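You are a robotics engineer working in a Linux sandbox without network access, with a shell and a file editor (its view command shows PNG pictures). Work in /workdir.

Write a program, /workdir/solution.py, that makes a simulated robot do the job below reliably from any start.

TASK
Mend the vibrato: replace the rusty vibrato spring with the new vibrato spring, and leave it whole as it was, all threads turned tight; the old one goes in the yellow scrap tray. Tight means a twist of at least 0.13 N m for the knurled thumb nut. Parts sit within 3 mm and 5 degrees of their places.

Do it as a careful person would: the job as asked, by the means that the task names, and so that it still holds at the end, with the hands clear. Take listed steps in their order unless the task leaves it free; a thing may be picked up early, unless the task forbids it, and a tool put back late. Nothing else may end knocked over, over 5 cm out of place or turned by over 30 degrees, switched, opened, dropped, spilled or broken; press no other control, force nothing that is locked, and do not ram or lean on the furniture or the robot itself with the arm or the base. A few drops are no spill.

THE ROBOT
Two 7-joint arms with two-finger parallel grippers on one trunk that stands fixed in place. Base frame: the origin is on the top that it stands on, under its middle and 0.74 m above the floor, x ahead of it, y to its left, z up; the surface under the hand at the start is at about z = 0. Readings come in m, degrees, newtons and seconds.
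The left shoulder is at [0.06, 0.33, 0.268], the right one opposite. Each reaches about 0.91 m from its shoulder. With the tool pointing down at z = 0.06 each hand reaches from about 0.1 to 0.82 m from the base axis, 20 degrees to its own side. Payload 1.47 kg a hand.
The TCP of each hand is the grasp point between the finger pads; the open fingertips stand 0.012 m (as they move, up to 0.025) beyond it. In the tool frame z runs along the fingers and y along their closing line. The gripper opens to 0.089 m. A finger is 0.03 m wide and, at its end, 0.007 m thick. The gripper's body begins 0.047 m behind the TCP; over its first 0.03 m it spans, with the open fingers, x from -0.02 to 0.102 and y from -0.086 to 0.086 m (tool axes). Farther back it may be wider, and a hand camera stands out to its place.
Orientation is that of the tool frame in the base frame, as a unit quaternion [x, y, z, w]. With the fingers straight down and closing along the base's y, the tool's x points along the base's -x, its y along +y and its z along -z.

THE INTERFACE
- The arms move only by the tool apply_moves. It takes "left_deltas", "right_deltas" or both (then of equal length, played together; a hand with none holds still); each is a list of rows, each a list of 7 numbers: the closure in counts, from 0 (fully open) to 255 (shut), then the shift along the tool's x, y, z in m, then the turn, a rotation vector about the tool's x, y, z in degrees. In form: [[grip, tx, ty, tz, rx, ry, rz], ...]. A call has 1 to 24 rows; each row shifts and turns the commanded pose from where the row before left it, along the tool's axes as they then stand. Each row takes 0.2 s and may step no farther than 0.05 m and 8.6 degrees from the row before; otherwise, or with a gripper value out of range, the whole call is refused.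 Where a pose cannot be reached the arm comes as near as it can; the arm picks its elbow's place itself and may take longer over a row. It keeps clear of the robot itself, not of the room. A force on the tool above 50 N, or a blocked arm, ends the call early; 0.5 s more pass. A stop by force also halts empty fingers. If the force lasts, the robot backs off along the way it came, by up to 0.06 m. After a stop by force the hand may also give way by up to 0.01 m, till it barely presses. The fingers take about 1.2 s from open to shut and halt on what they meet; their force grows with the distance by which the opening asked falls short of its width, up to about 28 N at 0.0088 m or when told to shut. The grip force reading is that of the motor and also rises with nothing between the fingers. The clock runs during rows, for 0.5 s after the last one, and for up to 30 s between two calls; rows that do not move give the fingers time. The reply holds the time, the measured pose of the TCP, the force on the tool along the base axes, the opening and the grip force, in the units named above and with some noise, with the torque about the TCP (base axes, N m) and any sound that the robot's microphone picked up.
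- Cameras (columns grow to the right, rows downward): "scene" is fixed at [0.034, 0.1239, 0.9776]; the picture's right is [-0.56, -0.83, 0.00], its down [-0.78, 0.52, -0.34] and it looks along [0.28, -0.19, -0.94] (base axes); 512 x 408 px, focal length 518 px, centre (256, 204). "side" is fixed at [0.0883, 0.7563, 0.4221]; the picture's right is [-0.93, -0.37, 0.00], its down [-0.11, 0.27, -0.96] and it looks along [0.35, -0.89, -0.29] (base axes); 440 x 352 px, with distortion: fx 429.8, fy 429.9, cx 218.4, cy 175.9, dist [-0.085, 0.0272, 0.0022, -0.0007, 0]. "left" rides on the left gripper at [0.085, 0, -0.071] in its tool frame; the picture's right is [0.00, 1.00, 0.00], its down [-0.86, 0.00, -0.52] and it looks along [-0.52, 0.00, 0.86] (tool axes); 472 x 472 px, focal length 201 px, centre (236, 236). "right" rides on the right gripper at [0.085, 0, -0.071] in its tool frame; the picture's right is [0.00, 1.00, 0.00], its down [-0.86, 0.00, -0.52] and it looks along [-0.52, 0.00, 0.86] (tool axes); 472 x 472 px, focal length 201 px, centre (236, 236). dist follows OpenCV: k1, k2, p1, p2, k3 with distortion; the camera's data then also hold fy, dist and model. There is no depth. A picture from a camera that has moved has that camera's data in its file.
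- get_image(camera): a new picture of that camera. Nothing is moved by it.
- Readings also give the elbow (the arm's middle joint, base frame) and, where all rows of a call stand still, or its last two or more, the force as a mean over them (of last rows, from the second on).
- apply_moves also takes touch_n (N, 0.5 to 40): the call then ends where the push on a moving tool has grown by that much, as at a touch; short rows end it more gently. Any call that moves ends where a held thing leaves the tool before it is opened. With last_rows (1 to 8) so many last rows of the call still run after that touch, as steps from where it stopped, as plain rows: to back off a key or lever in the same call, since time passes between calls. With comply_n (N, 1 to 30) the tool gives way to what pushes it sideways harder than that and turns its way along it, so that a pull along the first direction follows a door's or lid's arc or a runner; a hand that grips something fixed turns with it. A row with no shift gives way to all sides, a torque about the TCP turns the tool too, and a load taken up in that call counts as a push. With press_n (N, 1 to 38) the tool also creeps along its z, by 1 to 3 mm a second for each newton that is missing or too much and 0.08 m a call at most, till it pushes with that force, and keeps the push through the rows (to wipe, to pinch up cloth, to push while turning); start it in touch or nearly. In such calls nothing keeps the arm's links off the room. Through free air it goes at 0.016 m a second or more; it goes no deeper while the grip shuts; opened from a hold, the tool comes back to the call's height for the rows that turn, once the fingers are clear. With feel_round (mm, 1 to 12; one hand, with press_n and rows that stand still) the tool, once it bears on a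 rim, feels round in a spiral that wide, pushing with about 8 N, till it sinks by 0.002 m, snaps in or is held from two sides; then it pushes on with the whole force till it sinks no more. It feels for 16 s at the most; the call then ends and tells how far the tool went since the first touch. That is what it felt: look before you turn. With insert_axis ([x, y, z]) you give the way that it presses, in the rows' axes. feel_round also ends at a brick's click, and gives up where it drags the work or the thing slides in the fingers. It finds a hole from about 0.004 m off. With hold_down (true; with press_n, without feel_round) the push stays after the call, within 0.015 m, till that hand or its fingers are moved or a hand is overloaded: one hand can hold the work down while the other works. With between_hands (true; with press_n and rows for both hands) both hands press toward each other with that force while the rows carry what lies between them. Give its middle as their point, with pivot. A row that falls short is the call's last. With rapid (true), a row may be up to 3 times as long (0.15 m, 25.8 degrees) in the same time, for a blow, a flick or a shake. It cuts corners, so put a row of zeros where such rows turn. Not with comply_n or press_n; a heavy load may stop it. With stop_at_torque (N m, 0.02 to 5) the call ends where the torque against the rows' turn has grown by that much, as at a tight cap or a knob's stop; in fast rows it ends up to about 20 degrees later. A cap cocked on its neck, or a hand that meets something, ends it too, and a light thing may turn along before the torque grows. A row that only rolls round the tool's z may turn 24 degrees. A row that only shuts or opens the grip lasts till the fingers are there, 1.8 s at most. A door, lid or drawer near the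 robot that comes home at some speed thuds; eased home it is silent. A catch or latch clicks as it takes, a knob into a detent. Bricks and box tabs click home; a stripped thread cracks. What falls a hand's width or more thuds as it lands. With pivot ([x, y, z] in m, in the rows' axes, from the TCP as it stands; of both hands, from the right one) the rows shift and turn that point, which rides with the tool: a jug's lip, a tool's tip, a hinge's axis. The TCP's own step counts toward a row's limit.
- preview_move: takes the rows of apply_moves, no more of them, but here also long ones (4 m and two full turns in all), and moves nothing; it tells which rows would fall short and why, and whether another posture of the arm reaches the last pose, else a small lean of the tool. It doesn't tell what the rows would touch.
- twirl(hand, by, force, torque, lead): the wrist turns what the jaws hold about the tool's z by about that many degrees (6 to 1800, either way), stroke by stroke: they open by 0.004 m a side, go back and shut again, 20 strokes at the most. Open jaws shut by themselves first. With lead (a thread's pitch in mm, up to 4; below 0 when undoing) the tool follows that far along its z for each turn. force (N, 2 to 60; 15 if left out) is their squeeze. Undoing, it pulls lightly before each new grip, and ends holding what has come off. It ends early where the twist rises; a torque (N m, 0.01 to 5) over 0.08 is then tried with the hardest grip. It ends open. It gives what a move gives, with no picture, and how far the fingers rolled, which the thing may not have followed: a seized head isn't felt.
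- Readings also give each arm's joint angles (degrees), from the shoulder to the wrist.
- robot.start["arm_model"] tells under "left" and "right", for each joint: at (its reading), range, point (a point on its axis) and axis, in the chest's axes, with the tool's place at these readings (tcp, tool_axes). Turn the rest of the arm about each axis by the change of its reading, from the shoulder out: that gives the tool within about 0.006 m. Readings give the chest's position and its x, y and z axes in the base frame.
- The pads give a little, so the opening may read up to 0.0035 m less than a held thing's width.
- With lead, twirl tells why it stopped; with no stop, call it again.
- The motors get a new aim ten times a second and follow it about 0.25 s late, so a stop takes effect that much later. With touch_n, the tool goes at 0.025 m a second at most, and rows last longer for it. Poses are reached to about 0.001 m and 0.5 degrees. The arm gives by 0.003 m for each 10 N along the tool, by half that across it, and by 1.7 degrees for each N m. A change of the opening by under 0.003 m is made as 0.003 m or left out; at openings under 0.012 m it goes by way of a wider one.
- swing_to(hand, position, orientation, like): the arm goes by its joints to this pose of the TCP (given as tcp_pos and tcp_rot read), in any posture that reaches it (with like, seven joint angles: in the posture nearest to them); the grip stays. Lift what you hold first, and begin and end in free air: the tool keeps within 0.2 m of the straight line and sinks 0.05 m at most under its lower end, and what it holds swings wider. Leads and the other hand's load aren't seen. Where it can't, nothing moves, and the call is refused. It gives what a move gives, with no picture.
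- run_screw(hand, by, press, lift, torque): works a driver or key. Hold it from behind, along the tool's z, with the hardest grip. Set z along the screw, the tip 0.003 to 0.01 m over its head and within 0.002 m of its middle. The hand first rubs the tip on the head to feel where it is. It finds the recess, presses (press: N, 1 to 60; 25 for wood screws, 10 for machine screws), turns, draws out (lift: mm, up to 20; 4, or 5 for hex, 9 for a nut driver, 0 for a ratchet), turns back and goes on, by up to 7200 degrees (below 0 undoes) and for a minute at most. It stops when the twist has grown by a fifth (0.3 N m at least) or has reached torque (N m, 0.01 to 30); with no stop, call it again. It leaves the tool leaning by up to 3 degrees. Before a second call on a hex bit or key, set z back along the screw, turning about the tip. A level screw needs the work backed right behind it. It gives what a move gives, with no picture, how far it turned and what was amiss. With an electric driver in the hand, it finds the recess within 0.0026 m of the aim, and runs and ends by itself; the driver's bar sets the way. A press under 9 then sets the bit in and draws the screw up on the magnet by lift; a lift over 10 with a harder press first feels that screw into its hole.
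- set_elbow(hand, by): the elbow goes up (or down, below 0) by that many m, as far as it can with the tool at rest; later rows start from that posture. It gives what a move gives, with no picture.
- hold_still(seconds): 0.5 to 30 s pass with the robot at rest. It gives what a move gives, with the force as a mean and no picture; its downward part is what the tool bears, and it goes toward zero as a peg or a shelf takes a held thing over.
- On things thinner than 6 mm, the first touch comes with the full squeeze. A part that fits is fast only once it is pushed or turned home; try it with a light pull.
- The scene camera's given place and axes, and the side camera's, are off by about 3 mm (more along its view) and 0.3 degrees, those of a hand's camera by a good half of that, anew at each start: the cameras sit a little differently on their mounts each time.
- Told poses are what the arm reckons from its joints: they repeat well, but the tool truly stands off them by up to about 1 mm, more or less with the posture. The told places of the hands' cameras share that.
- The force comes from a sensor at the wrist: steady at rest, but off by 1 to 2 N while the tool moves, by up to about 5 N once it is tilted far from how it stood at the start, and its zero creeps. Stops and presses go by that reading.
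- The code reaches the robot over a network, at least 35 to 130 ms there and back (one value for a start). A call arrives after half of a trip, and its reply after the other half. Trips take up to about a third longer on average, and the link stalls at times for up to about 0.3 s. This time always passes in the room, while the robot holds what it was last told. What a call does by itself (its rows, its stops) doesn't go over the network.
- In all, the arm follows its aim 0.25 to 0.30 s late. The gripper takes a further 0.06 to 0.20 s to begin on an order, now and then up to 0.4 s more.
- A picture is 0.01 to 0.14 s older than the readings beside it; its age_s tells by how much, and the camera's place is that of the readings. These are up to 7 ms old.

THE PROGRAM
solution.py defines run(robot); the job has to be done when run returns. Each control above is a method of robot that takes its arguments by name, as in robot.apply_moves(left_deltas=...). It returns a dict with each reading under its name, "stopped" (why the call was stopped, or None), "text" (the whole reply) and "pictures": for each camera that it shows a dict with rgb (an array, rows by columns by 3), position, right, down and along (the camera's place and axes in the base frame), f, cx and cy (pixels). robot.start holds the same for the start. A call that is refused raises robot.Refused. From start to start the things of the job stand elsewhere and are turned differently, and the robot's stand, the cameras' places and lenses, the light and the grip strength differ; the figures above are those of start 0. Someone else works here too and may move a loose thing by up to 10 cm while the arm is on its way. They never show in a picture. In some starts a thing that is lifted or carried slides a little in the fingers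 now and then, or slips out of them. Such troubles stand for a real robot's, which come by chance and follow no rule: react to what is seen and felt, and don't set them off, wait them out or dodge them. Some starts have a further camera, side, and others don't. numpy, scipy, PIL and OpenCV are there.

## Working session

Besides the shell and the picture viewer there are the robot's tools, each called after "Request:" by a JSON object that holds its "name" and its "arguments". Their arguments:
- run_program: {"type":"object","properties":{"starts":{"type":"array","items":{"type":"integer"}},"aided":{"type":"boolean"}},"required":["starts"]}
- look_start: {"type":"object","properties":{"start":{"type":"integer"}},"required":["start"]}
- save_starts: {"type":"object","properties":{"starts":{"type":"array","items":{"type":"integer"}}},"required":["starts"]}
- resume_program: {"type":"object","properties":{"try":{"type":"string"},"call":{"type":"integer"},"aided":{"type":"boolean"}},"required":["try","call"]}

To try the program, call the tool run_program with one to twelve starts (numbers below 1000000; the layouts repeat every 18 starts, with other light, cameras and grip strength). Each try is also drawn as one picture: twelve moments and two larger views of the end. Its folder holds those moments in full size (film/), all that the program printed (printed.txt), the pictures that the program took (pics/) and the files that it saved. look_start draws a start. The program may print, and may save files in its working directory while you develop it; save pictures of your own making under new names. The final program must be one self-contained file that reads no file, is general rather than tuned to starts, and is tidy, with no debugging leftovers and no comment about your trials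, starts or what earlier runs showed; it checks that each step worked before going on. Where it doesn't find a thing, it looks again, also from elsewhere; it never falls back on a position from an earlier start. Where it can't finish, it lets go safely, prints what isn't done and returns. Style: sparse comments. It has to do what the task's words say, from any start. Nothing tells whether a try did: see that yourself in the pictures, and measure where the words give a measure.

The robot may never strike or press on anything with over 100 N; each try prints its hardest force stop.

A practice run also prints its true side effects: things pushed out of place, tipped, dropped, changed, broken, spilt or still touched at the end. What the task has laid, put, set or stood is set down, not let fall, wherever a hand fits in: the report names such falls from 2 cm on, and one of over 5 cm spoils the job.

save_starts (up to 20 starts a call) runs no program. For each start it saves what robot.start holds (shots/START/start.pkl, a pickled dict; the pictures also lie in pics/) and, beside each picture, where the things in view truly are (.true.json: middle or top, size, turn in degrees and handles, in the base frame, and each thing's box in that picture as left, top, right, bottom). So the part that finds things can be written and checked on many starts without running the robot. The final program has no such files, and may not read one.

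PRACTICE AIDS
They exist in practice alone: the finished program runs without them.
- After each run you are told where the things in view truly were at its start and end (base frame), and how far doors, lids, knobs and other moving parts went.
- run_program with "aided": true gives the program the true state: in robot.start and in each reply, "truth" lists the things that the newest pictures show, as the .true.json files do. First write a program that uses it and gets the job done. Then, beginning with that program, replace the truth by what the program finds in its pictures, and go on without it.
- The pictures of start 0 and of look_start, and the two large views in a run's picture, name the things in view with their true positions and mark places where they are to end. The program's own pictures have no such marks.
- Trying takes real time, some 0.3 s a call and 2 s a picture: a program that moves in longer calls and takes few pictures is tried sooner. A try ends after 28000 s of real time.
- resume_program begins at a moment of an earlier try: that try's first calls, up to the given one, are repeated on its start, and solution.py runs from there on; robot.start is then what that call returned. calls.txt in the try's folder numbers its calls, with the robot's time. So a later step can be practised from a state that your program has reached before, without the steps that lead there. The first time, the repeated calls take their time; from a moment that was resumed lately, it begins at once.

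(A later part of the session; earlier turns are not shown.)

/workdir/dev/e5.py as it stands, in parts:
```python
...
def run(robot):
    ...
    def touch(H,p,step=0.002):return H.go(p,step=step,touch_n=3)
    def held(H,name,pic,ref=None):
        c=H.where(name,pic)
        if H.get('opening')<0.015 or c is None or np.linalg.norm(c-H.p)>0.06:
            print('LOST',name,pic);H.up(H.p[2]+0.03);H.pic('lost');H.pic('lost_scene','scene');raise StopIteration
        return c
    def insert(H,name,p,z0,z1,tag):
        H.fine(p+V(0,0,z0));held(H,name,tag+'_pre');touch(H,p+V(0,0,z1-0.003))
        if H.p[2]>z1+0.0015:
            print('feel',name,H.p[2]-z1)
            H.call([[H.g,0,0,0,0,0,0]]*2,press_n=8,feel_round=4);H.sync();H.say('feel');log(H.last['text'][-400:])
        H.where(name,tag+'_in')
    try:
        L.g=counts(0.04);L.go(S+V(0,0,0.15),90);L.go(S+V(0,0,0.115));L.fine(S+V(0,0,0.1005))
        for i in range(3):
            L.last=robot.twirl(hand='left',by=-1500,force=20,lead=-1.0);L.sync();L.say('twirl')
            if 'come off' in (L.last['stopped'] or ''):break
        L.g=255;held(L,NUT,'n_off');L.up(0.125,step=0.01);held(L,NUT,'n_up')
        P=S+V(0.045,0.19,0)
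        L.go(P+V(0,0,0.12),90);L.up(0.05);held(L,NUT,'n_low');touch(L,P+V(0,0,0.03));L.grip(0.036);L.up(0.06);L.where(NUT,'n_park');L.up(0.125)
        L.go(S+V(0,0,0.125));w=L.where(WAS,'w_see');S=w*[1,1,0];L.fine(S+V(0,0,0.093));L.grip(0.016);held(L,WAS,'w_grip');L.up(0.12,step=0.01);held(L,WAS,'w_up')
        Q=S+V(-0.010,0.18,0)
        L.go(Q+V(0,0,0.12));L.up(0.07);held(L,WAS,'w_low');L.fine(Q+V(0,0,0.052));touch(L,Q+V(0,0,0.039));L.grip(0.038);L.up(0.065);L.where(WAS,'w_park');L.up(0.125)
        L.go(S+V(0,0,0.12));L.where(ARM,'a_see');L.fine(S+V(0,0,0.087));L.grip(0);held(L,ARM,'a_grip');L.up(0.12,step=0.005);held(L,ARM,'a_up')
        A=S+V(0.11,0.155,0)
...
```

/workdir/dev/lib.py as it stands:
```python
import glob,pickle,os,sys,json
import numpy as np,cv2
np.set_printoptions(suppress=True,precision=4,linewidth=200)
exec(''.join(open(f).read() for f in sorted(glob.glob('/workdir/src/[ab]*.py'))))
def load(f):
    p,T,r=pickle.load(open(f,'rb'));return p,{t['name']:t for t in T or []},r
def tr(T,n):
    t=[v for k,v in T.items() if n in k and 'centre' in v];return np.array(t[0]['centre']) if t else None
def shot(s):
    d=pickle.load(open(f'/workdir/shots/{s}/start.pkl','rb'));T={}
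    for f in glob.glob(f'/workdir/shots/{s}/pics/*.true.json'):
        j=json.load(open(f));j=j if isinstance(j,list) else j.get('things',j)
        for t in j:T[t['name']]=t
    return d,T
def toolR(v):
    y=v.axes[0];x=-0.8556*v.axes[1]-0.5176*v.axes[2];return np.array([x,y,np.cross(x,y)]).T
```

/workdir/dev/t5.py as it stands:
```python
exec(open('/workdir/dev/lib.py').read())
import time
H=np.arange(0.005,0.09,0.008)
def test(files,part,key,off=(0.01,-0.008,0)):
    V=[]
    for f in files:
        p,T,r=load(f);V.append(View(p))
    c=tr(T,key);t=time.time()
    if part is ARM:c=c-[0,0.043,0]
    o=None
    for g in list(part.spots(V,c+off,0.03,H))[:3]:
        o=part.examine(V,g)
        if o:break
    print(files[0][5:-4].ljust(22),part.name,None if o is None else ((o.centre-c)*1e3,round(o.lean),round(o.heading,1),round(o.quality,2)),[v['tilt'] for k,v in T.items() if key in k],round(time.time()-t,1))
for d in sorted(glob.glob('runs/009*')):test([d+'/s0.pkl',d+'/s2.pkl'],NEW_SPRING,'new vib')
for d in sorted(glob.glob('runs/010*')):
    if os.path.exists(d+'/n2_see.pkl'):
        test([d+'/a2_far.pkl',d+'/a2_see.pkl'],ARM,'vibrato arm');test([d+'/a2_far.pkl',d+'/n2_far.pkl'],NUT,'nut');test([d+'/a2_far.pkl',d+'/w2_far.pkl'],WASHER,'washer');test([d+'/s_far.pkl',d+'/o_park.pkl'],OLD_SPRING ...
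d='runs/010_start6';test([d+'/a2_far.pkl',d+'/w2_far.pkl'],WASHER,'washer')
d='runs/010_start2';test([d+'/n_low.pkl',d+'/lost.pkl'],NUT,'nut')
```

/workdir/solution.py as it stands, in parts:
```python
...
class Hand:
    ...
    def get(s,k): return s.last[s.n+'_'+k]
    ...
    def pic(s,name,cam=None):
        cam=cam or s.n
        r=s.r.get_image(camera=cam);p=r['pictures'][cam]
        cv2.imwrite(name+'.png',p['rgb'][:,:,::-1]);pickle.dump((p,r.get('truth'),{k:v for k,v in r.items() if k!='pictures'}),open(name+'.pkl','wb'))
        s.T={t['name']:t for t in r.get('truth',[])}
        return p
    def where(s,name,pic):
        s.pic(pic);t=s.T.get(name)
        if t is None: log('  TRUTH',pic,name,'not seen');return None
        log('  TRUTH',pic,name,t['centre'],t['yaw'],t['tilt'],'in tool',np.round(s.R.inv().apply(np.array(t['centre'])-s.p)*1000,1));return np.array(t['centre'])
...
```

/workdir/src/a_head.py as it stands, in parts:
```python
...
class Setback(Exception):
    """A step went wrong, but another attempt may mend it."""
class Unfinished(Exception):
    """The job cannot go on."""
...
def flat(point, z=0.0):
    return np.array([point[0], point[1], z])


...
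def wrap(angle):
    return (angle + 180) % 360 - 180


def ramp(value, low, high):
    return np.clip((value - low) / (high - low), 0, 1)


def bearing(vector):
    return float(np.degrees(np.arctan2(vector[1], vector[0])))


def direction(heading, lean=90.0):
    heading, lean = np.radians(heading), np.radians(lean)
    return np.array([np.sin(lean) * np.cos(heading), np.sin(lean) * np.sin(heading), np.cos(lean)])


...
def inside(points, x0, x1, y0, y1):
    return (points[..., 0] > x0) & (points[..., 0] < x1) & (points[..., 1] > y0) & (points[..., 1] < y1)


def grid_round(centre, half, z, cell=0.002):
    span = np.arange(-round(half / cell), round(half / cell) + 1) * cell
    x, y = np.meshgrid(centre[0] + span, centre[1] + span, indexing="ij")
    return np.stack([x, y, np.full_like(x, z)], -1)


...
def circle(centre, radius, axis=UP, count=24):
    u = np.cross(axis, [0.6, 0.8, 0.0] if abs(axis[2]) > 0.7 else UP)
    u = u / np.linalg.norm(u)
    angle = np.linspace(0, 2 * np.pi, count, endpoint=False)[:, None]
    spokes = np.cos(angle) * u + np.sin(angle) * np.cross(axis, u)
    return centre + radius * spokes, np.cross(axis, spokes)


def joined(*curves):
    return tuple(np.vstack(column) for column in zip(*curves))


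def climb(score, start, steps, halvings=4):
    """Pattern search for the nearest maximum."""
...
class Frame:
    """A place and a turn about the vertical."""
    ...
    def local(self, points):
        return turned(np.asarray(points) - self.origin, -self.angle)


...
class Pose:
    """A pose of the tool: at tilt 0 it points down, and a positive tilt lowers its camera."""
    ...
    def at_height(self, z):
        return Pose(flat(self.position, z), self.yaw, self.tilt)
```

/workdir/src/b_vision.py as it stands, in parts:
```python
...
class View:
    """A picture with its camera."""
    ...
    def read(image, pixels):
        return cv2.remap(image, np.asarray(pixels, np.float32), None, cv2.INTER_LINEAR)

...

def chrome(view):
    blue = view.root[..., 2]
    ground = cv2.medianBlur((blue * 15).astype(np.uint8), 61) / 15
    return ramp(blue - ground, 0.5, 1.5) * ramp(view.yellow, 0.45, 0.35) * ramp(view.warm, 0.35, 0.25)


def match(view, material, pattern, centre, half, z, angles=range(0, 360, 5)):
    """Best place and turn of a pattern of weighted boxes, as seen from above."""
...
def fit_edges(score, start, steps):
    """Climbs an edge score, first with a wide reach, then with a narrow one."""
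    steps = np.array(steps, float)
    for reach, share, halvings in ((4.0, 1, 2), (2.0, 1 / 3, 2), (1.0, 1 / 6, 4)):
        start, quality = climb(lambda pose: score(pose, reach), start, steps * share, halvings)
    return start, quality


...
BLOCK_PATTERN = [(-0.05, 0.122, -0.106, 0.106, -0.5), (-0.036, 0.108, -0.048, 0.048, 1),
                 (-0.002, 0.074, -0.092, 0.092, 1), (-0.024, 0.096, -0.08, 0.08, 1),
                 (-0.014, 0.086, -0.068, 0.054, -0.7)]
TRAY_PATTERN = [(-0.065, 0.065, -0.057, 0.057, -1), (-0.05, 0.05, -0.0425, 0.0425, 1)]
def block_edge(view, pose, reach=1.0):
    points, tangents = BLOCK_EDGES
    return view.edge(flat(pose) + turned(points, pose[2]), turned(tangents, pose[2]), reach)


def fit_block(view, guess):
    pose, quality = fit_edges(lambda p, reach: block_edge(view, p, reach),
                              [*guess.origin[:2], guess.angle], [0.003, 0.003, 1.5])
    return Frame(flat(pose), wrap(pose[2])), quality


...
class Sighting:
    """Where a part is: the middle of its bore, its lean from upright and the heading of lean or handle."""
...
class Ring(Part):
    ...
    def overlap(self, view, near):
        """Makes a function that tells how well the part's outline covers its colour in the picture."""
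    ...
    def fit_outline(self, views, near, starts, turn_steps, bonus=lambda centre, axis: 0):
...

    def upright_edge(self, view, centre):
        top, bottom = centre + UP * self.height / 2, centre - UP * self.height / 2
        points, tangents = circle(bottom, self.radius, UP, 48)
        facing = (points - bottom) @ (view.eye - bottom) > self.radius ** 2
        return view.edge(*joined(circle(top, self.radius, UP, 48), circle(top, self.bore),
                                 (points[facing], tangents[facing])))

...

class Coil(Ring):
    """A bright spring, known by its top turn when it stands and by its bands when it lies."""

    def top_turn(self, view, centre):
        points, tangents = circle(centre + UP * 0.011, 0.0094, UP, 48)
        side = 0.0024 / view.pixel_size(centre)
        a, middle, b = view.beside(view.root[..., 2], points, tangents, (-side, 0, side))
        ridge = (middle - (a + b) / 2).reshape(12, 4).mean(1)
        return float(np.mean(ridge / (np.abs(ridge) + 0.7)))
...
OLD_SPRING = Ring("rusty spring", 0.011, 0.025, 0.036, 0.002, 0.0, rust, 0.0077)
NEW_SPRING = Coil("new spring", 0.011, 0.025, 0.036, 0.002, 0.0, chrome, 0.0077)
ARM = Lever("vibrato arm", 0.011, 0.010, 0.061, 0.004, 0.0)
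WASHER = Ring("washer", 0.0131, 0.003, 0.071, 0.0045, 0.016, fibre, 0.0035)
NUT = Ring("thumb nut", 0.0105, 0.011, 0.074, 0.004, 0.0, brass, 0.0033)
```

View /workdir/v.png

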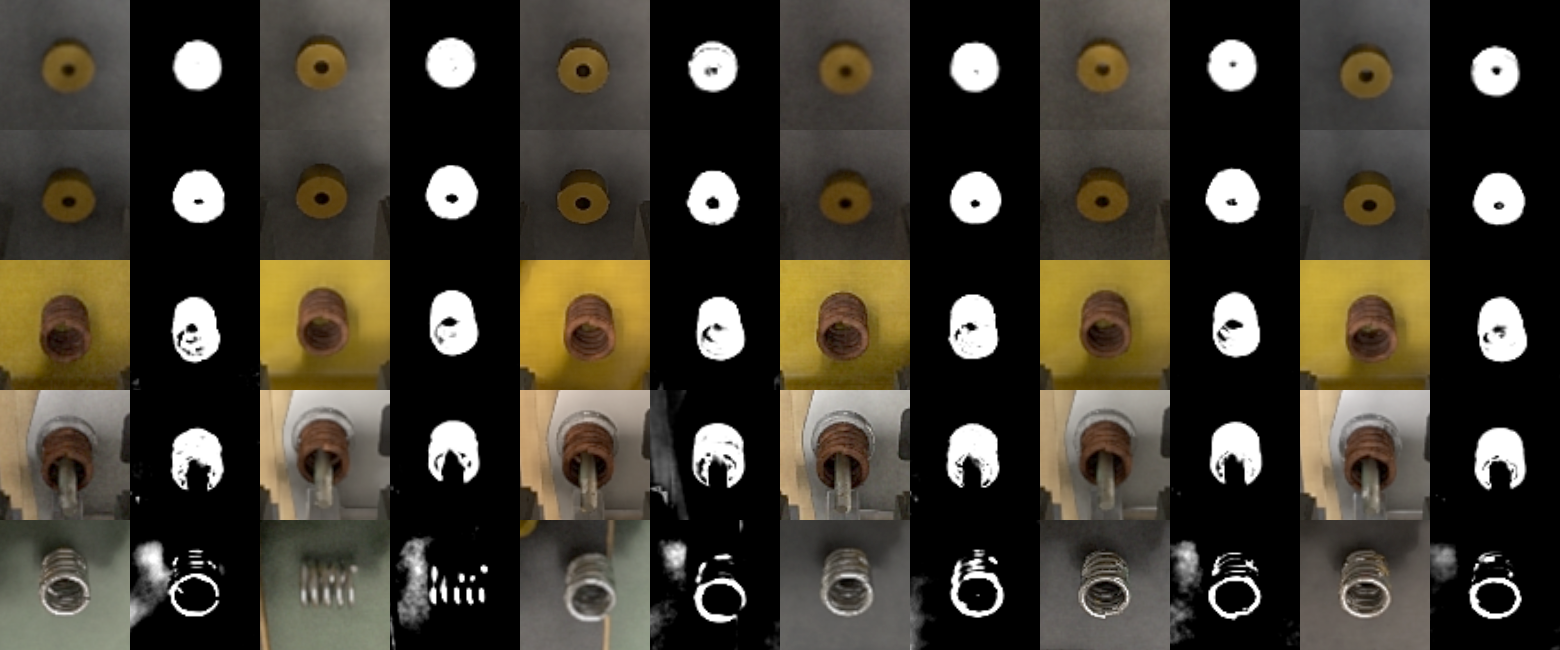

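```bash
cd /workdir; python - <<'E'
s=open('src/b_vision.py').read()
s=s.replace('''def chrome(view):
    blue = view.root[..., 2]
    ground = cv2.medianBlur((blue * 15).astype(np.uint8), 61) / 15
    return ramp(blue - ground, 0.5, 1.5) * ramp(view.yellow, 0.45, 0.35) * ramp(view.warm, 0.35, 0.25)
''','''def colourless(view):
    return ramp(view.yellow, 0.45, 0.35) * ramp(view.warm, 0.35, 0.25)


def chrome(view):
    blue = view.root[..., 2]
    ground = cv2.medianBlur((blue * 15).astype(np.uint8), 61) / 15
    return ramp(blue - ground, 0.5, 1.5) * colourless(view)


def bright_wire(view):
    thin = cv2.morphologyEx(view.root[..., 2], cv2.MORPH_TOPHAT, np.ones((9, 9), np.uint8))
    return ramp(thin, 0.4, 1.0) * colourless(view)
''')
s=s.replace('0.002, 0.0, chrome, 0.0077','0.002, 0.0, bright_wire, 0.0077')
a=s.index('    def upright_edge');b=s.index('class Coil')
s=s[:a]+'''    def rim_edge(self, view, centre, axis=UP):
        axis = axis * np.sign(axis @ (view.eye - centre)) * self.height / 2
        near, far, axis = centre + axis, centre - axis, axis / np.linalg.norm(axis)
        points, tangents = circle(far, self.radius, axis, 48)
        facing = (points - far) @ (view.eye - far) > self.radius ** 2
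        return view.edge(*joined(circle(near, self.radius, axis, 48), circle(near, self.bore, axis),
                                 (points[facing], tangents[facing])))

    def sharpen(self, views, seen, turn_step):
        def score(pose):
            return np.mean([self.rim_edge(view, pose[:3], direction(pose[4], pose[3])) for view in views])

        pose, edge = climb(score, [*seen.centre, seen.lean, seen.heading], [0.0006, 0.0006, 0.0012, turn_step, turn_step])
        return Sighting(pose[:3], abs(pose[3]), pose[4], seen.quality), edge

    def examine(self, views, guess):
        upright = self.fit_outline(views, guess.centre, [(0, 0)], (0, 0))
        starts = [(90, h) for h in range(0, 180, 30)] + [(30, h) for h in range(0, 360, 90)]
        leaning = self.fit_outline(views, upright.centre, starts, (12, 15))
        (upright, upright_edge), (leaning, leaning_edge) = self.sharpen(views, upright, 0), self.sharpen(views, leaning, 3)
        leans = leaning.lean > 12 and leaning.quality + 2 * leaning_edge > upright.quality + 2 * upright_edge + 0.06
        seen = leaning if leans else upright
        return seen if seen.quality > 0.55 else None


'''+s[b:]
open('src/b_vision.py','w').write(s)
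E
python dev/t5.py | grep -v -E "vibrato arm|rusty"
cat > src/c_hand.py <<'E'

# ---------------------------------------------------------------- hands

def rows_between(start, turn, goal, closure, stride, arc):
    """Rows that lead from a position and rotation to a pose, turning by 'turn' about the vertical."""
    position, rotation = start
    rest = (rotation.inv() * Rotation.from_euler("z", -turn, degrees=True) * goal.rotation).as_rotvec()
    shift = goal.position - position
    count = int(max(1, np.ceil(np.linalg.norm(shift) / stride), np.ceil((abs(turn) + np.degrees(np.linalg.norm(rest))) / arc)))
    stages = [Rotation.from_euler("z", turn * share, degrees=True) * rotation * Rotation.from_rotvec(rest * share)
              for share in np.linspace(0, 1, count + 1)]
    return [[closure, *a.inv().apply(shift / count).tolist(), *(a.inv() * b).as_rotvec(degrees=True).tolist()]
            for a, b in zip(stages, stages[1:])]


def gripper_points(opening):
    """Points on the outside of the gripper, in the tool frame."""
    half = opening / 2
    fingers = [(x, side * (half + out), z) for x in (-0.015, 0, 0.015) for side in (-1, 1)
               for out, z in ((0, TIP), (0.009, TIP), (0.016, 0.012), (0.024, -0.015), (0.04, -0.035))]
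    body = [(x, y, z) for y in np.linspace(-0.05, 0.05, 9) for x, z in ((-0.022, -0.047), (0.022, -0.047), (-0.045, -0.1))]
    camera = [(x, y, -0.047) for x in np.linspace(0.04, 0.105, 7) for y in (-0.02, -0.007, 0.007, 0.02)]
    return np.array(fingers + body + camera + [(-0.06, 0, -0.2)])


class Hand:
    def __init__(self, robot, name):
        self.robot, self.name, self.side = robot, name, 1 if name == "left" else -1
        self.column = flat(robot.start["arm_model"][name]["point"][0])
        self.lens_error = np.zeros(3)
        self.closure, self.resting = 0, False
        self.held, self.offset, self.upright_tilt, self.handle = None, None, 0.0, 0.0
        self.reply = robot.start
        self.adopt_pose()

    def reading(self, key):
        return np.array(self.reply[f"{self.name}_{key}"])

    @property
    def position(self):
        return self.reading("tcp_pos")

    @property
    def rotation(self):
        return Rotation.from_quat(self.reading("tcp_rot"))

    def easy_yaw(self, point):
        """The yaw at which the wrist is in the middle of its range."""
        return self.side * 180 + bearing(point - self.column)

    def pose(self, position, yaw, tilt=0.0):
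        easy = self.easy_yaw(position)
        return Pose(np.array(position, float), easy + wrap(yaw - easy), tilt)

    def adopt_pose(self):
        """Takes the measured pose as the commanded one."""
        self.aim = (self.position, self.rotation)
        rough = self.easy_yaw(self.position) + self.side * self.reading("joint angles")[6]
        yaw = rough + wrap(bearing(self.rotation.apply([0, 1, 0])) - 90 - rough)
        ahead = self.rotation.apply([0, 0, 1])
        self.goal = Pose(self.position, yaw, float(np.degrees(np.arctan2(ahead @ direction(yaw), -ahead[2]))))

    def accept(self, reply):
        self.reply, self.resting = reply, False
        if self.held and ("left the tool" in (reply["stopped"] or "") or self.reading("opening") < 0.018):
            name, self.held = self.held.name, None
            self.adopt_pose()
            raise Setback(f"the {name} slipped out of the fingers")
        return reply["stopped"]

    def play(self, rows, **options):
        return self.accept(self.robot.apply_moves(**{f"{self.name}_deltas": rows}, **options))

    def move(self, goal, stride=0.04, **options):
        """Moves in a straight line; tells whether something stopped it."""
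        rows = rows_between(self.aim, goal.yaw - self.goal.yaw, goal, self.closure, stride, 8.4)
        for first in range(0, len(rows), 24):
            if self.play(rows[first:first + 24], **options):
                self.adopt_pose()
                return True
        error, twist = self.position - goal.position, (goal.rotation.inv() * self.rotation).as_rotvec()
        if np.linalg.norm(error) > 0.002 or np.linalg.norm(twist) > 0.03:
            self.adopt_pose()
        else:
            self.aim = (goal.position + 0.3 * error, goal.rotation * Rotation.from_rotvec(0.3 * twist))
            self.goal = goal
        return False

    def reach(self, goal, tolerance=0.003, stride=0.04):
        for _ in range(5):
            if self.move(goal, stride):
                raise Setback(f"the {self.name} hand was stopped: {self.reply['stopped']}")
            if gap(self.position, goal.position) < tolerance and abs(self.position[2] - goal.position[2]) < 0.002:
                return
        if np.linalg.norm(self.position - goal.position) > 0.003:
            raise Setback(f"the {self.name} hand fell short")

    def rise(self, z=CRUISE_Z, stride=0.02):
        if self.position[2] < z - 0.003:
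            self.move(self.goal.at_height(z), stride)

    def route(self, goal):
        """Poses on the way to a goal at cruising height, round the arm's own column."""
        start, way = flat(self.goal.position), flat(goal.position - self.goal.position)
        share = (self.column - start) @ way / (way @ way + 1e-9)
        outward = start + share * way - self.column
        if 0.1 < share < 0.9 and np.linalg.norm(outward) < 0.2:
            point = self.column + 0.25 * direction(np.clip(bearing(outward), -60, 60))
            z = max(self.goal.position[2], goal.position[2])
            return [Pose(flat(point, z), (self.goal.yaw + goal.yaw) / 2, goal.tilt), goal]
        return [goal]

    def travel(self, goal, tolerance=0.003):
        self.rise()
        for stage in self.route(goal):
            self.reach(stage, tolerance)

    def can_reach(self, goal):
        start, yaw, rows = self.aim, self.goal.yaw, []
        for stage in [self.goal.at_height(max(CRUISE_Z, self.goal.position[2])), *self.route(goal.at_height(CRUISE_Z)), goal]:
            rows += rows_between(start, stage.yaw - yaw, stage, self.closure, 0.3, 45)
            start, yaw = (stage.position, stage.rotation), stage.yaw
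        return "short" not in self.robot.preview_move(**{f"{self.name}_deltas": rows[:24]})["text"]

    def lower(self, goal, force=3.0):
        """Goes down gently to a pose; tells whether it touched something first."""
        return self.move(goal, 0.002, touch_n=force)

    def approach(self, goal, margin, force=3.0):
        """Comes straight down, aims finely at 'margin' over the goal and goes on by touch."""
        over = goal.at_height(min(goal.position[2] + margin, CRUISE_Z))
        if self.move(over, 0.005, touch_n=force):
            return True
        self.reach(over, 0.0004)
        return self.lower(goal, force)

    def set_opening(self, opening, wait=True):
        self.closure = float(np.interp(opening, [0, 0.008, 0.0188, 0.03, 0.054, 0.0888], [255, 230, 200, 170, 100, 0]))
        if wait:
            self.play([[self.closure, 0, 0, 0, 0, 0, 0]])

    def grip(self, part, centre, upright_tilt=0.0):
        self.set_opening(part.squeeze)
        if not 2 * part.radius - 0.003 < self.reading("opening") < 2 * part.radius + 0.008:
            raise Setback(f"the grip missed the {part.name}")
        self.held, self.upright_tilt = part, upright_tilt
        self.offset = self.rotation.inv().apply(centre - self.position) * [1, 0, 1]

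    def release(self):
        width, self.held = self.reading("opening"), None
        self.set_opening(width + 0.012)

    def carrying(self, centre, yaw, tilt=0.0):
        """The pose that brings the middle of the held part to a point."""
        return self.pose(centre - Pose(centre, yaw, tilt).rotation.apply(self.offset), yaw, tilt)

    def feel_for_hole(self):
        self.play([[self.closure, 0, 0, 0, 0, 0, 0]] * 2, press_n=8, feel_round=4)
        self.adopt_pose()

    def twirl(self, by, **options):
        self.held = None
        self.accept(self.robot.twirl(hand=self.name, by=by, force=20, lead=float(np.sign(by)), **options))
        self.adopt_pose()
        return self.reply["stopped"] or ""

    def look(self):
        view = View(self.robot.get_image(camera=self.name)["pictures"][self.name])
        view.eye -= self.rotation.apply(self.lens_error)
        return view

    def resting_pose(self):
        return self.pose([0.3, 0.45 * self.side, 0.3], 150 * self.side)

    def unfold(self):
        """Swings the arm to its resting place, in a plain posture."""
        goal = self.resting_pose()
        self.accept(self.robot.swing_to(hand=self.name, position=goal.position.tolist(),
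                                        orientation=goal.rotation.as_quat().tolist(), like=[-20, -45, 0, 135, 0, 88, -10]))
        self.adopt_pose()
        self.resting = True

    def rest(self):
        if not self.resting:
            self.rise(0.17, 0.04)
            for stage in self.route(self.resting_pose()):
                self.move(stage)
            self.resting = True

E
cat > src/d_job.py <<'E'

# ---------------------------------------------------------------- the job

# Boxes (x0, x1, y0, y1, top) in the vibrato's frame; later ones lie over earlier ones.
WORKPLACE = [(-0.059, 0.161, -0.29, 0.31, BOARD_Z), (-0.036, 0.108, -0.048, 0.048, 0.024),
             (-0.002, 0.074, -0.092, 0.092, 0.024), (-0.024, 0.096, -0.08, 0.08, BLOCK_Z),
             (-0.02, 0.087, -0.07, 0.055, PLATE_Z), (-0.006, 0.09, 0.03, 0.048, 0.052),
             (-0.008, 0.092, -0.046, -0.03, 0.058), (-0.008, 0.008, -0.046, -0.03, 0.07),
             (-0.007, 0.007, -0.007, 0.007, STUD_Z), (-0.018, -0.002, 0.172, 0.188, 0.028),
             (0.095, 0.125, 0.266, 0.274, 0.02), (0.21, 1, -0.4, 0.4, 0.05), (0.25, 1, -0.4, 0.4, 0.15)]
ARM_REST = (0.11, 0.155)
NUT_SPOTS = [(0.065, 0.125), (0.055, 0.17), (0.135, 0.07), (0.05, 0.22), (0.135, -0.07)]
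SPRING_SPOTS = [(0.13, -0.13), (0.07, -0.14), (0.0, -0.14), (0.135, -0.08), (0.13, -0.2), (0.135, 0.07)]
ATTEMPTS = 7


class Job:
    def __init__(self, robot):
        self.robot = robot
        self.left, self.right = Hand(robot, "left"), Hand(robot, "right")
        self.block = self.tray = None
        self.stack = [OLD_SPRING, ARM, WASHER, NUT]
        self.loose = {}

    # ---- room

    def other(self, hand):
        return self.right if hand is self.left else self.left

    def use(self, hand):
        self.other(hand).rest()
        return hand

    def hand_for(self, point, swap=False):
        hand = self.left if self.block.local(point)[1] > -0.05 else self.right
        return self.use(self.other(hand) if swap else hand)

    def work_yaw(self, hand):
        return self.block.angle + 90 * hand.side

    def heights(self, points, without=None):
        """Height of whatever stands under these points."""
        boxes = [(self.block, box) for box in WORKPLACE]
        if self.tray:
            boxes += [(self.tray, (-0.051, 0.051, -0.044, 0.044, 0.036)), (self.tray, (-0.044, 0.044, -0.037, 0.037, TRAY_Z))]
        mounted = {part: Sighting(self.block.at([0, 0, part.seat + part.height / 2]), 0, self.block.angle + 90) for part in self.stack}
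        for part, seen in {**self.loose, **mounted}.items():
            if part is not without:
                ends = (-0.05, 0.136) if part is ARM else (-part.radius, part.radius)
                top = seen.centre[2] + (part.radius if seen.lean > 45 else part.height / 2)
                boxes.append((Frame(seen.centre, seen.heading), (*ends, -part.radius, part.radius, top)))
        tops = np.zeros(np.shape(points)[:-1])
        for frame, (*bounds, top) in boxes:
            tops = np.where(inside(frame.local(points), *bounds), top if top == TRAY_Z else np.maximum(tops, top), tops)
        return tops

    def choose(self, hand, options, opening, part):
        """The pose, of (pose, cost) pairs, that best keeps the gripper clear and lies within reach."""
        def cost(option):
            pose, own = option
            points = pose.position + pose.rotation.apply(gripper_points(opening))
            room = points[:, 2] - self.heights(points, part)
            wrist = pose.position + pose.rotation.apply([0, 0, -0.24])
            cramped = max(0, 0.215 - gap(wrist, hand.column))
            twisted = max(0, abs(pose.yaw - hand.easy_yaw(pose.position)) - 110)
            return own + 10000 * max(0, -room.min()) + 20 * np.sum(np.maximum(0, 0.01 - room)) + 300 * cramped + twisted / 10

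        for pose, _ in sorted(options, key=cost)[:12]:
            if hand.can_reach(pose):
                return pose
        raise Setback(f"the {hand.name} hand has no way to get at the {part.name}")

    # ---- finding things

    def scene(self):
        self.left.rest()
        self.right.rest()
        return View(self.robot.get_image(camera="scene")["pictures"]["scene"])

    def look_at(self, hand, point, ahead=0.045, aside=0.0, z=CRUISE_Z, yaw=None):
        yaw = self.work_yaw(hand) if yaw is None else yaw
        position = flat(point, z) - Pose(point, yaw).rotation.apply([ahead, aside, 0])
        away = flat(position - hand.column)
        position += away * max(0, 0.2 / np.linalg.norm(away) - 1)
        if not hand.held:
            hand.rise()
            hand.set_opening(0.0888, wait=False)
        hand.rise()
        for stage in hand.route(hand.pose(position, yaw)):
            hand.move(stage)
        return hand.look()

    def surveys(self, hands):
        """Pictures of the whole workplace, from one place after another."""
        yield self.scene()
        for hand in hands:
            for x, y in ((0.24, 0.16), (0.24, -0.04), (0.34, 0.32)):
                yield self.look_at(self.use(hand), (x, y * hand.side), 0.04, 0, 0.24, 90 * hand.side)

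    def find_block(self):
        for view in self.surveys((self.left, self.right)):
            frame, score = match(view, wood, BLOCK_PATTERN, (0.3, 0), 0.4, BLOCK_Z)
            if score < 0.35:
                continue
            for guess in (frame, Frame(frame.at([0.072, 0, 0]), frame.angle + 180)):
                self.block, _ = fit_block(view, guess)
                close = self.look_at(self.use(self.left), self.block.origin, 0.02, 0, 0.15, 90)
                for spot in NUT.spots([close], self.block.origin, 0.025, [NUT.top - 0.005]):
                    self.block, quality = fit_block(close, Frame(flat(spot.centre), self.block.angle))
                    if quality > 0.35:
                        return
        raise Unfinished("the vibrato was not found")

    def calibrate(self, hand):
        """Finds how the hand's camera sits on its mount, from three looks at the nut and the block."""
        hand.lens_error = np.zeros(3)
        views, turns, seen = [], [], []
        nut = flat(self.block.origin, NUT.top - NUT.height / 2)
        for turn in (90, 0, -90):
            view = self.look_at(hand, nut, 0.01, 0, 0.125, hand.easy_yaw(nut) + turn * hand.side)
            share = NUT.overlap(view, nut)
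            place, _ = climb(lambda p: share(flat(p, nut[2]), UP), nut[:2], [0.003, 0.003])
            views.append(view)
            turns.append(hand.rotation.as_matrix())
            seen.append(place)
        system = np.vstack([np.hstack([np.eye(2), turn[:2, :2]]) for turn in turns])
        x, y, *lateral = np.linalg.lstsq(system, np.concatenate(seen), rcond=None)[0]
        eyes = [view.eye for view in views]

        def error(values):
            return np.array([values[3] - 0.65 * values[5], values[4], values[5]])

        def score(values, reach):
            for view, eye, turn in zip(views, eyes, turns):
                view.eye = eye - turn @ error(values)
            return np.mean([block_edge(view, values, reach) + NUT.rim_edge(view, flat(values, nut[2])) for view in views])

        values, quality = fit_edges(score, [x, y, self.block.angle, *lateral, 0], [0.0006, 0.0006, 1, 0.0006, 0.0006, 0.003])
        if quality < 0.7 or np.linalg.norm(error(values)) > 0.01:
            raise Setback(f"the {hand.name} camera's looks at the nut do not agree")
        hand.lens_error = error(values)
        self.block = Frame(flat(values), values[2])

    def register(self, hand):
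        """Measures the vibrato's place anew, from over the stud."""
        for ahead, z in ((0.0, CRUISE_Z), (0.04, 0.18)):
            view = self.look_at(hand, self.block.origin, ahead, 0, z)
            block, quality = fit_block(view, self.block)
            if quality < 0.42:
                block, quality = fit_block(view, match(view, wood, BLOCK_PATTERN, self.block.origin, 0.25, BLOCK_Z,
                                                       self.block.angle + np.arange(-40, 41, 4))[0])
            if quality >= 0.42:
                self.block = block
                return view
        raise Setback("the vibrato could not be measured")

    def find_tray(self, hand=None):
        def views():
            if self.tray and hand:
                yield self.look_at(hand, self.tray.origin, 0.085, 0, 0.15)
            yield from self.surveys([hand] if hand else [])

        for view in views():
            tray, score = match(view, yellow, TRAY_PATTERN, self.block.origin, 0.45, 0.028, range(0, 180, 5))
            if score > 0.7:
                self.tray = tray
                return True
        return False

    def within_reach(self, point):
        return 0.0 < point[0] and self.block.local(point)[0] < 0.24 and min(
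            gap(point, hand.column) for hand in (self.left, self.right)) > 0.09

    def leads(self, part):
        """Places at which to look for a loose part, the likeliest first."""
        def spots(view, near, half):
            found = [s for s in part.spots([view], near, half, [0.02]) if self.within_reach(s.centre)][:12]
            return sorted(found, key=lambda s: self.heights(s.centre, part) > 0.025)[:4]

        last = self.loose.pop(part, None)
        if last:
            yield last
            yield from spots(self.look_at(self.hand_for(last.centre), last.centre, 0.05, 0, 0.2), last.centre, 0.2)
        for view in self.surveys((self.left, self.right)):
            yield from spots(view, self.block.origin, 0.45)

    def inspect(self, hand, part, lead):
        point = lead.centre + (0.02 * direction(lead.heading) if part is ARM else 0)
        views = [self.look_at(hand, point, 0.045, aside) for aside in (-0.04, 0.04)]
        if part is ARM and lead.quality:
            seen = part.examine(views, lead)
            if seen and seen.quality > 0.5:
                return seen
        for guess, _ in zip(part.spots(views, lead.centre, 0.035, np.arange(0.005, 0.095, 0.008)), range(6)):
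            seen = part.examine(views, guess)
            if seen and -0.005 < seen.centre[2] < 0.1:
                return seen
        return None

    def find(self, part, swap=False):
        tried = []
        for lead in self.leads(part):
            if all(gap(lead.centre, place) > 0.02 for place in tried):
                tried.append(lead.centre)
                hand = self.hand_for(lead.centre, swap)
                seen = self.inspect(hand, part, lead)
                if seen:
                    if part is not ARM and seen.lean > 60:
                        seen.centre[2] = max(seen.centre[2], self.heights(seen.centre) + part.radius)
                    self.loose[part] = seen
                    return hand, seen
        raise Unfinished(f"the {part.name} was not found")

    # ---- handling parts

    def grasp(self, hand, part, seen):
        """Picks a loose part up; tells whether it now sits squarely in the fingers."""
        to_stand = seen.lean > 55 and part is not OLD_SPRING
        opening = 2 * part.radius + 0.013
        offset = [-0.004 * to_stand, 0, TIP - part.bite]
        headings = (seen.heading + np.array([0, 180]) if seen.lean > 12 or part is ARM
                    else self.work_yaw(hand) + np.arange(0, 360, 30))
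        tilts = {18: 0, 9: 1, 0: 2} if to_stand else {0: 0, 14: 8, -14: 8}
        options = [(hand.pose(seen.centre - Pose(seen.centre, yaw, tilt).rotation.apply(offset), yaw, tilt),
                    cost + abs(wrap(yaw - self.work_yaw(hand))) / 100) for yaw in headings for tilt, cost in tilts.items()]
        goal = self.choose(hand, options, opening, part)
        hand.set_opening(opening, wait=False)
        hand.travel(goal.at_height(CRUISE_Z))
        hand.approach(goal, part.bite + part.radius + 0.005)
        if hand.position[2] > goal.position[2] + part.bite + 0.0015:
            raise Setback(f"the fingers met something on their way to the {part.name}")
        hand.grip(part, seen.centre, goal.tilt - 72 * to_stand)
        hand.handle = wrap(seen.heading - goal.yaw)
        hand.rise(stride=0.01)
        return seen.lean < (4 if part is ARM else 12) and goal.tilt == 0

    def take_from_stud(self, hand, part):
        opening = 2 * part.radius + 0.012
        self.register(hand)
        centre = self.block.at([0, 0, part.seat + part.height / 2])
        goal = hand.pose(centre + UP * (TIP - part.bite), self.work_yaw(hand))
        hand.set_opening(opening)
        if hand.approach(goal, 0.016) and hand.position[2] > goal.position[2] + 0.002:
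            raise Setback(f"the fingers met something on their way to the {part.name}")
        if part is NUT:
            self.unscrew(hand)
            centre = hand.position - UP * 0.021
        self.stack.remove(part)
        self.loose[part] = Sighting(centre, 0, self.block.angle + 90)
        hand.grip(part, centre)
        hand.handle = 90 - 90 * hand.side
        hand.rise(stride=0.006)

    def unscrew(self, hand):
        for _ in range(6):
            if "come off" in hand.twirl(-1500):
                return
        raise Unfinished("the thumb nut does not come off")

    def set_down(self, hand, places):
        """Sets the held part down at one of the places, whichever is freest."""
        part, tilt = hand.held, hand.upright_tilt
        yaws = [self.block.angle + 90 - hand.handle] if part is ARM else self.work_yaw(hand) + np.arange(0, 360, 30)
        options = []
        for rank, place in enumerate(places):
            under = self.heights(grid_round(place, part.radius + 0.004, 0), part)
            centre = flat(place, self.heights(place, part) + part.height / 2 + 0.003 * (abs(tilt) > 30))
            crowded = 100 * (under.max() > centre[2] - part.height / 2 + 0.001)
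            options += [(hand.carrying(centre, yaw, tilt), rank + crowded + abs(wrap(yaw - self.work_yaw(hand))) / 100)
                        for yaw in yaws]
        goal = self.choose(hand, options, 2 * part.radius + 0.012, part)
        hand.travel(goal.at_height(CRUISE_Z))
        if not hand.move(goal.at_height(goal.position[2] + 0.012), 0.005, touch_n=3):
            if not hand.lower(goal.at_height(goal.position[2] - 0.018)):
                raise Setback(f"nothing took the weight of the {part.name}")
        centre = hand.position + hand.rotation.apply(hand.offset)
        hand.release()
        self.loose[part] = Sighting(centre, 0, goal.yaw + hand.handle, 1.0)
        hand.rise()

    def park(self, hand):
        part = hand.held
        spots = [ARM_REST] if part is ARM else NUT_SPOTS if part in (NUT, WASHER) else SPRING_SPOTS
        places = [self.block.at([*spot, 0]) for spot in spots]
        nut = self.loose.get(NUT)
        if part is WASHER and nut and nut.lean == 0:
            # On the nut the washer stands clear of the board and is easy to grip again.
            places.insert(0, nut.centre)
        self.set_down(hand, places)

    def fetch(self, part, swap):
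        """Gets a loose part squarely into a hand, setting it down and taking it anew if need be."""
        for _ in range(4):
            hand, seen = self.find(part, swap)
            if self.grasp(hand, part, seen):
                return hand
            self.park(hand)
            swap = False
        raise Setback(f"the {part.name} does not come to stand straight")

    def stack_height(self, hand):
        """Feels, with the fingertips astride the stud, how high the parts on it reach."""
        hand.rise(0.118)
        hand.set_opening(0.013)
        goal = hand.pose(self.block.at([0, 0, 0.05 + TIP]), self.work_yaw(hand))
        hand.reach(goal.at_height(0.118), 0.001)
        hand.move(goal, 0.003, touch_n=3)
        height = hand.position[2] - TIP
        hand.rise()
        return height

    def seat(self, hand, level):
        """Works the held part down the stud until the TCP is at the level; tells how far it stays above."""
        start, feels = hand.goal, 0
        for _ in range(8):
            before = hand.position[2]
            hand.lower(hand.goal.at_height(level - 0.006), 4)
            if hand.position[2] < level + 0.0015:
                break
            if before - hand.position[2] < 0.001:
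                feels += 1
                if feels > 2:
                    break
                hand.feel_for_hole()
        return hand.position[2] - level

    def put_on_stud(self, hand):
        part = hand.held
        view = self.register(hand)
        seat = self.block.at([0, 0, part.seat + part.height / 2 + 0.006 * (part is NUT)])
        yaw = self.block.angle + 90 - hand.handle if part is ARM else self.work_yaw(hand)
        goal = hand.carrying(seat, yaw)
        entry = goal.position[2] + STUD_Z - seat[2] + part.height / 2
        hand.travel(goal.at_height(CRUISE_Z))
        hand.reach(goal.at_height(min(entry + 0.006, CRUISE_Z)), 0.0004, 0.01)
        short = self.seat(hand, goal.position[2])
        if short > (0.002 if part is NUT else 0.008):
            hand.rise(stride=0.006)
            self.park(hand)
            raise Setback(f"the {part.name} did not go onto the stud")
        self.loose.pop(part, None)
        self.stack.append(part)
        if part is not NUT:
            hand.release()

    def tighten(self, hand):
        for _ in range(6):
            if "torque" in hand.twirl(1500, torque=0.2):
                return
        raise Unfinished("the thumb nut does not draw tight")

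    # ---- steps

    def persist(self, step, *parts):
        for attempt in range(ATTEMPTS):
            try:
                return step(*parts, swap=attempt % 3 == 2)
            except (Setback, self.robot.Refused) as setback:
                print(f"{setback}; trying again")
                self.recover()
        raise Unfinished("too many attempts failed")

    def recover(self):
        for hand in (self.left, self.right):
            if hand.resting:
                continue
            if hand.held:
                self.let_go(hand)
            elif hand.position[2] < CRUISE_Z - 0.01 and hand.reading("opening") > 0.015 and hand.closure > 180:
                hand.release()
            hand.rise()

    def let_go(self, hand):
        part = hand.held
        try:
            hand.lower(hand.goal.at_height(TIP))
            self.loose[part] = Sighting(hand.position + hand.rotation.apply(hand.offset))
            hand.release()
        except Setback:
            hand.adopt_pose()

    def prepare(self, swap):
        for hand in (self.left, self.right) if swap else (self.right, self.left):
            if not hand.resting:
                hand.unfold()
        self.find_block()
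        for hand in (self.left, self.right):
            self.calibrate(self.use(hand))
        self.find_tray()

    def hold(self, part, swap):
        """Takes a part that is to come off, from the stud or from where it fell."""
        if part in self.stack:
            hand = self.use(self.right if (part is OLD_SPRING) != swap else self.left)
            self.take_from_stud(hand, part)
            return hand, True
        hand, seen = self.find(part, swap)
        return hand, self.grasp(hand, part, seen)

    def remove(self, part, swap):
        self.park(self.hold(part, swap)[0])

    def in_tray(self, point):
        return bool(inside(self.tray.local(point), -0.045, 0.045, -0.038, 0.038)) and point[2] < 0.04

    def scrap(self, part, swap):
        hand, _ = self.hold(part, swap)
        for _ in range(3):
            before = self.tray
            if not self.find_tray(hand):
                raise Unfinished("the scrap tray was not found")
            if before and gap(before.origin, self.tray.origin) < 0.02:
                break
        self.set_down(hand, [self.tray.at([x, 0, 0]) for x in (0, -0.015, 0.015)])
        hand, seen = self.find(part)
        if not (self.find_tray(hand) and self.in_tray(seen.centre)):
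            raise Setback("the rusty spring is not in the tray")

    def mount(self, part, swap):
        hand = self.fetch(part, swap)
        self.put_on_stud(hand)
        if part is NUT:
            self.tighten(hand)
        height = self.stack_height(hand)
        if abs(height - part.top) > 0.0018:
            self.stack.remove(part)
            raise Setback(f"the {part.name} is not seated")

    def run(self):
        steps = [("find the vibrato", self.prepare), ("take off the thumb nut", self.remove, NUT),
                 ("take off the washer", self.remove, WASHER), ("take off the arm", self.remove, ARM),
                 ("put the rusty spring in the tray", self.scrap, OLD_SPRING),
                 ("fit the new spring", self.mount, NEW_SPRING), ("refit the arm", self.mount, ARM),
                 ("refit the washer", self.mount, WASHER), ("tighten the thumb nut", self.mount, NUT)]
        try:
            while steps:
                self.persist(*steps[0][1:])
                steps.pop(0)
            print("The vibrato is mended.")
        except Unfinished as reason:
            print(f"Stopped: {reason}. Not done: {', '.join(step[0] for step in steps)}.")
        self.recover()
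        self.left.rest()
        self.right.rest()


def run(robot):
    Job(robot).run()
E
cat > dev/tail.py <<'E'


# ======== development only
import pickle, time as _time, traceback
np.set_printoptions(suppress=True, precision=4, linewidth=200)
_LOG = open('log.txt', 'w')
def log(*a): print(*a, file=_LOG, flush=True)
_print = print
def print(*a):
    log('PRINT', *a); _print('%.0f' % Spy.t, *a)
class Spy:
    T = {}; n = 0; t = 0; tag = ''
    def __init__(s, robot): s.r = robot; s.start = robot.start; s.Refused = robot.Refused
    def __getattr__(s, name):
        def f(**k):
            r = getattr(s.r, name)(**k); Spy.n += 1
            if r.get('truth'): Spy.T = {t['name']: t for t in r['truth']}
            if name == 'get_image':
                p = r['pictures'][k['camera']]; nm = '%03d_%s' % (Spy.n, k['camera'])
                pickle.dump((p, r.get('truth'), {}), open(nm + '.pkl', 'wb')); log(Spy.n, '   pic', nm)
            elif name == 'preview_move':
                if 'short' in r['text']: log(Spy.n, '   preview', r['text'][:130])
            else:
                h = k.get('hand') or ('left' if 'left_deltas' in k else 'right'); Spy.t = r['time_s']
                ex = [l[:110] for l in r['text'].split('\n') if not l.startswith(('left_', 'right_', 'chest', 'time_s', 'left joints', 'right joints', 'stopped', 'stops so far'))]
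                o = {a: b for a, b in k.items() if a in ('touch_n', 'press_n', 'by')}
                log(Spy.n, '  ', h[0], r['time_s'], name[:5], len(k.get(h + '_deltas', [])), o or '', r[h + '_tcp_pos'], 'F', r[h + '_contact_force'], 'op', r[h + '_opening'], 'J', [int(j) for j in r[h + '_joint angles']], (r['stopped'] or '')[:85], ex or '')
            return r
        return f
KEY = {NUT: 'knurled thumb nut', WASHER: 'fibre washer', ARM: 'vibrato arm', OLD_SPRING: 'rusty vibrato spring', NEW_SPRING: 'new vibrato spring'}
def truth(part):
    t = Spy.T.get(KEY[part])
    if not t: return None
    c = np.array(t['centre'])
    if part is ARM: c = c + 0.043 * direction(t['yaw'])
    return c, t['yaw'], t['tilt']
def _show(x):
    if isinstance(x, (Hand, Part)): return x.name
    if isinstance(x, tuple): return [_show(i) for i in x]
    if isinstance(x, Sighting): return 'S(%s lean %.0f head %.1f q %.2f)' % (x.centre, x.lean, x.heading, x.quality)
    if isinstance(x, Pose): return 'P(%s %.0f %.0f)' % (x.position, x.yaw, x.tilt)
    if isinstance(x, (View, list)): return ''
    if isinstance(x, float): return round(x, 4)
    return x
def _wrap(name):
    f = getattr(Job, name)
    def g(self, *a, **k):
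        if name not in ('choose', 'register', 'stack_height', 'find_tray'): log('>', name, *[_show(x) for x in a])
        r = f(self, *a, **k); ex = ''
        if name == 'inspect':
            t = truth(a[1]); ex = t and ('truth', t, 'err', r and ((r.centre - t[0]) * 1e3).round(1))
        if name in ('register', 'calibrate', 'find_block'):
            t = Spy.T.get('vibrato tailpiece'); ex = (self.block.origin, round(self.block.angle, 2), t and (t['centre'], t['yaw']))
            if name == 'calibrate': ex += (a[0].lens_error * 1e3,)
            if name == 'register' and a[0].held and truth(a[0].held):
                h = a[0]; t = truth(h.held); ex += ('in hand', (h.rotation.inv().apply(t[0] - h.position) * 1e3).round(1), t[1:], 'thought', (h.offset * 1e3).round(1))
        if name == 'find_tray': t = Spy.T.get('yellow scrap tray'); ex = (self.tray, t and (t['centre'], t['yaw']))
        if r is not None or ex: log('<', name, _show(r), ex)
        return r
    setattr(Job, name, g)
for _n in 'find_block calibrate register find_tray inspect choose grasp take_from_stud set_down stack_height seat put_on_stud tighten recover'.split(): _wrap(_n)
def run(robot):
    try: Job(Spy(robot)).run()
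    except Exception: log(traceback.format_exc()); raise
E
cat > dev/build.sh <<'E'
cd /workdir; cat src/*.py > final.py; cat final.py "$@" > solution.py; python -c "import ast;ast.parse(open('solution.py').read())" && wc -l final.py
E
sh dev/build.sh dev/tail.py
```

```text
009_start1/s0          new spring (array([ 0.125, -0.25 , -2.5  ]), 0, 0.0, 0.82) [0] 0.2
009_start10/s0         new spring (array([ 0.375,  0.75 , -7.   ]), 90, 0.0, 0.87) [90] 0.3
009_start13/s0         new spring (array([-2.375,  4.   , -2.5  ]), 90, 88.1, 0.9) [0] 0.3
009_start14/s0         new spring (array([-1.375,  0.125, -3.5  ]), 0, 0.0, 0.82) [0] 0.2
009_start15/s0         new spring (array([-0.   , -0.875, -0.5  ]), 0, 0.0, 0.83) [0] 0.2
009_start16/s0         new spring (array([ 0.625,  0.375, -0.5  ]), 0, 0.0, 0.64) [0] 0.2
009_start17/s0         new spring (array([ 0.375,  0.875, -4.5  ]), 90, 0.0, 0.87) [90] 0.3
009_start2/s0          new spring (array([1. , 0.5, 3. ]), 0, 0.0, 0.77) [0] 0.2
009_start3/s0          new spring (array([0.625, 1.25 , 1.75 ]), 0, 0.0, 0.82) [0] 0.2
009_start4/s0          new spring (array([ 0.375, -1.   ,  1.5  ]), 0, 0.0, 0.72) [0] 0.2
009_start5/s0          new spring (array([-0.5  ,  0.125, -2.   ]), 0, 0.0, 0.82) [0] 0.1
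009_start8/s0          new spring (array([ 0.25, -1.25, -0.  ]), 0, 0.0, 0.73) [0] 0.2
010_start11/a2_far     thumb nut (array([-1.7  ,  1.925, -0.4  ]), 21, np.float64(-89.2), 0.84) [0] 0.2
010_start11/a2_far     washer (array([-1.925,  0.45 ,  0.05 ]), 0, np.float64(0.0), 0.9) [0] 0.2
010_start14/a2_far     thumb nut (array([ 1.625, -1.025, -1.1  ]), 0, np.float64(0.0), 0.8) [0] 0.2
010_start14/a2_far     washer (array([ 1.4  , -1.275, -0.3  ]), 0, np.float64(0.0), 0.91) [0] 0.2
010_start16/a2_far     thumb nut (array([ 0.75 ,  0.675, -0.85 ]), 0, np.float64(0.0), 0.8) [0] 0.2
010_start16/a2_far     washer (array([-0.45,  0.3 ,  0.2 ]), 0, np.float64(0.0), 0.92) [0] 0.2
010_start5/a2_far      thumb nut (array([-0.525,  5.125, -5.6  ]), 19, np.float64(-84.4), 0.87) [0] 0.2
010_start5/a2_far      washer (array([-0.45 ,  1.775, -3.4  ]), 0, np.float64(0.0), 0.92) [0] 0.3
010_start7/a2_far      thumb nut (array([ 0.75 , -0.725,  0.2  ]), 0, np.float64(0.0), 0.79) [0] 0.2
010_start7/a2_far      washer (array([ 0.525, -1.05 ,  0.3  ]), 0, np.float64(0.0), 0.9) [0] 0.2
010_start8/a2_far      thumb nut (array([-0.975,  1.7  ,  0.6  ]), 0, np.float64(0.0), 0.75) [0] 0.2
010_start8/a2_far      washer (array([-2.45 ,  1.175, -0.7  ]), 0, np.float64(0.0), 0.89) [0] 0.2
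010_start6/a2_far      washer (array([-2.025, -0.575,  1.4  ]), 18, np.float64(146.3), 0.89) [19] 0.3
010_start2/n_low       thumb nut (array([-0.075,  0.55 , -1.95 ]), 89, np.float64(-19.5), 0.9) [90] 0.3
1077 final.py
```

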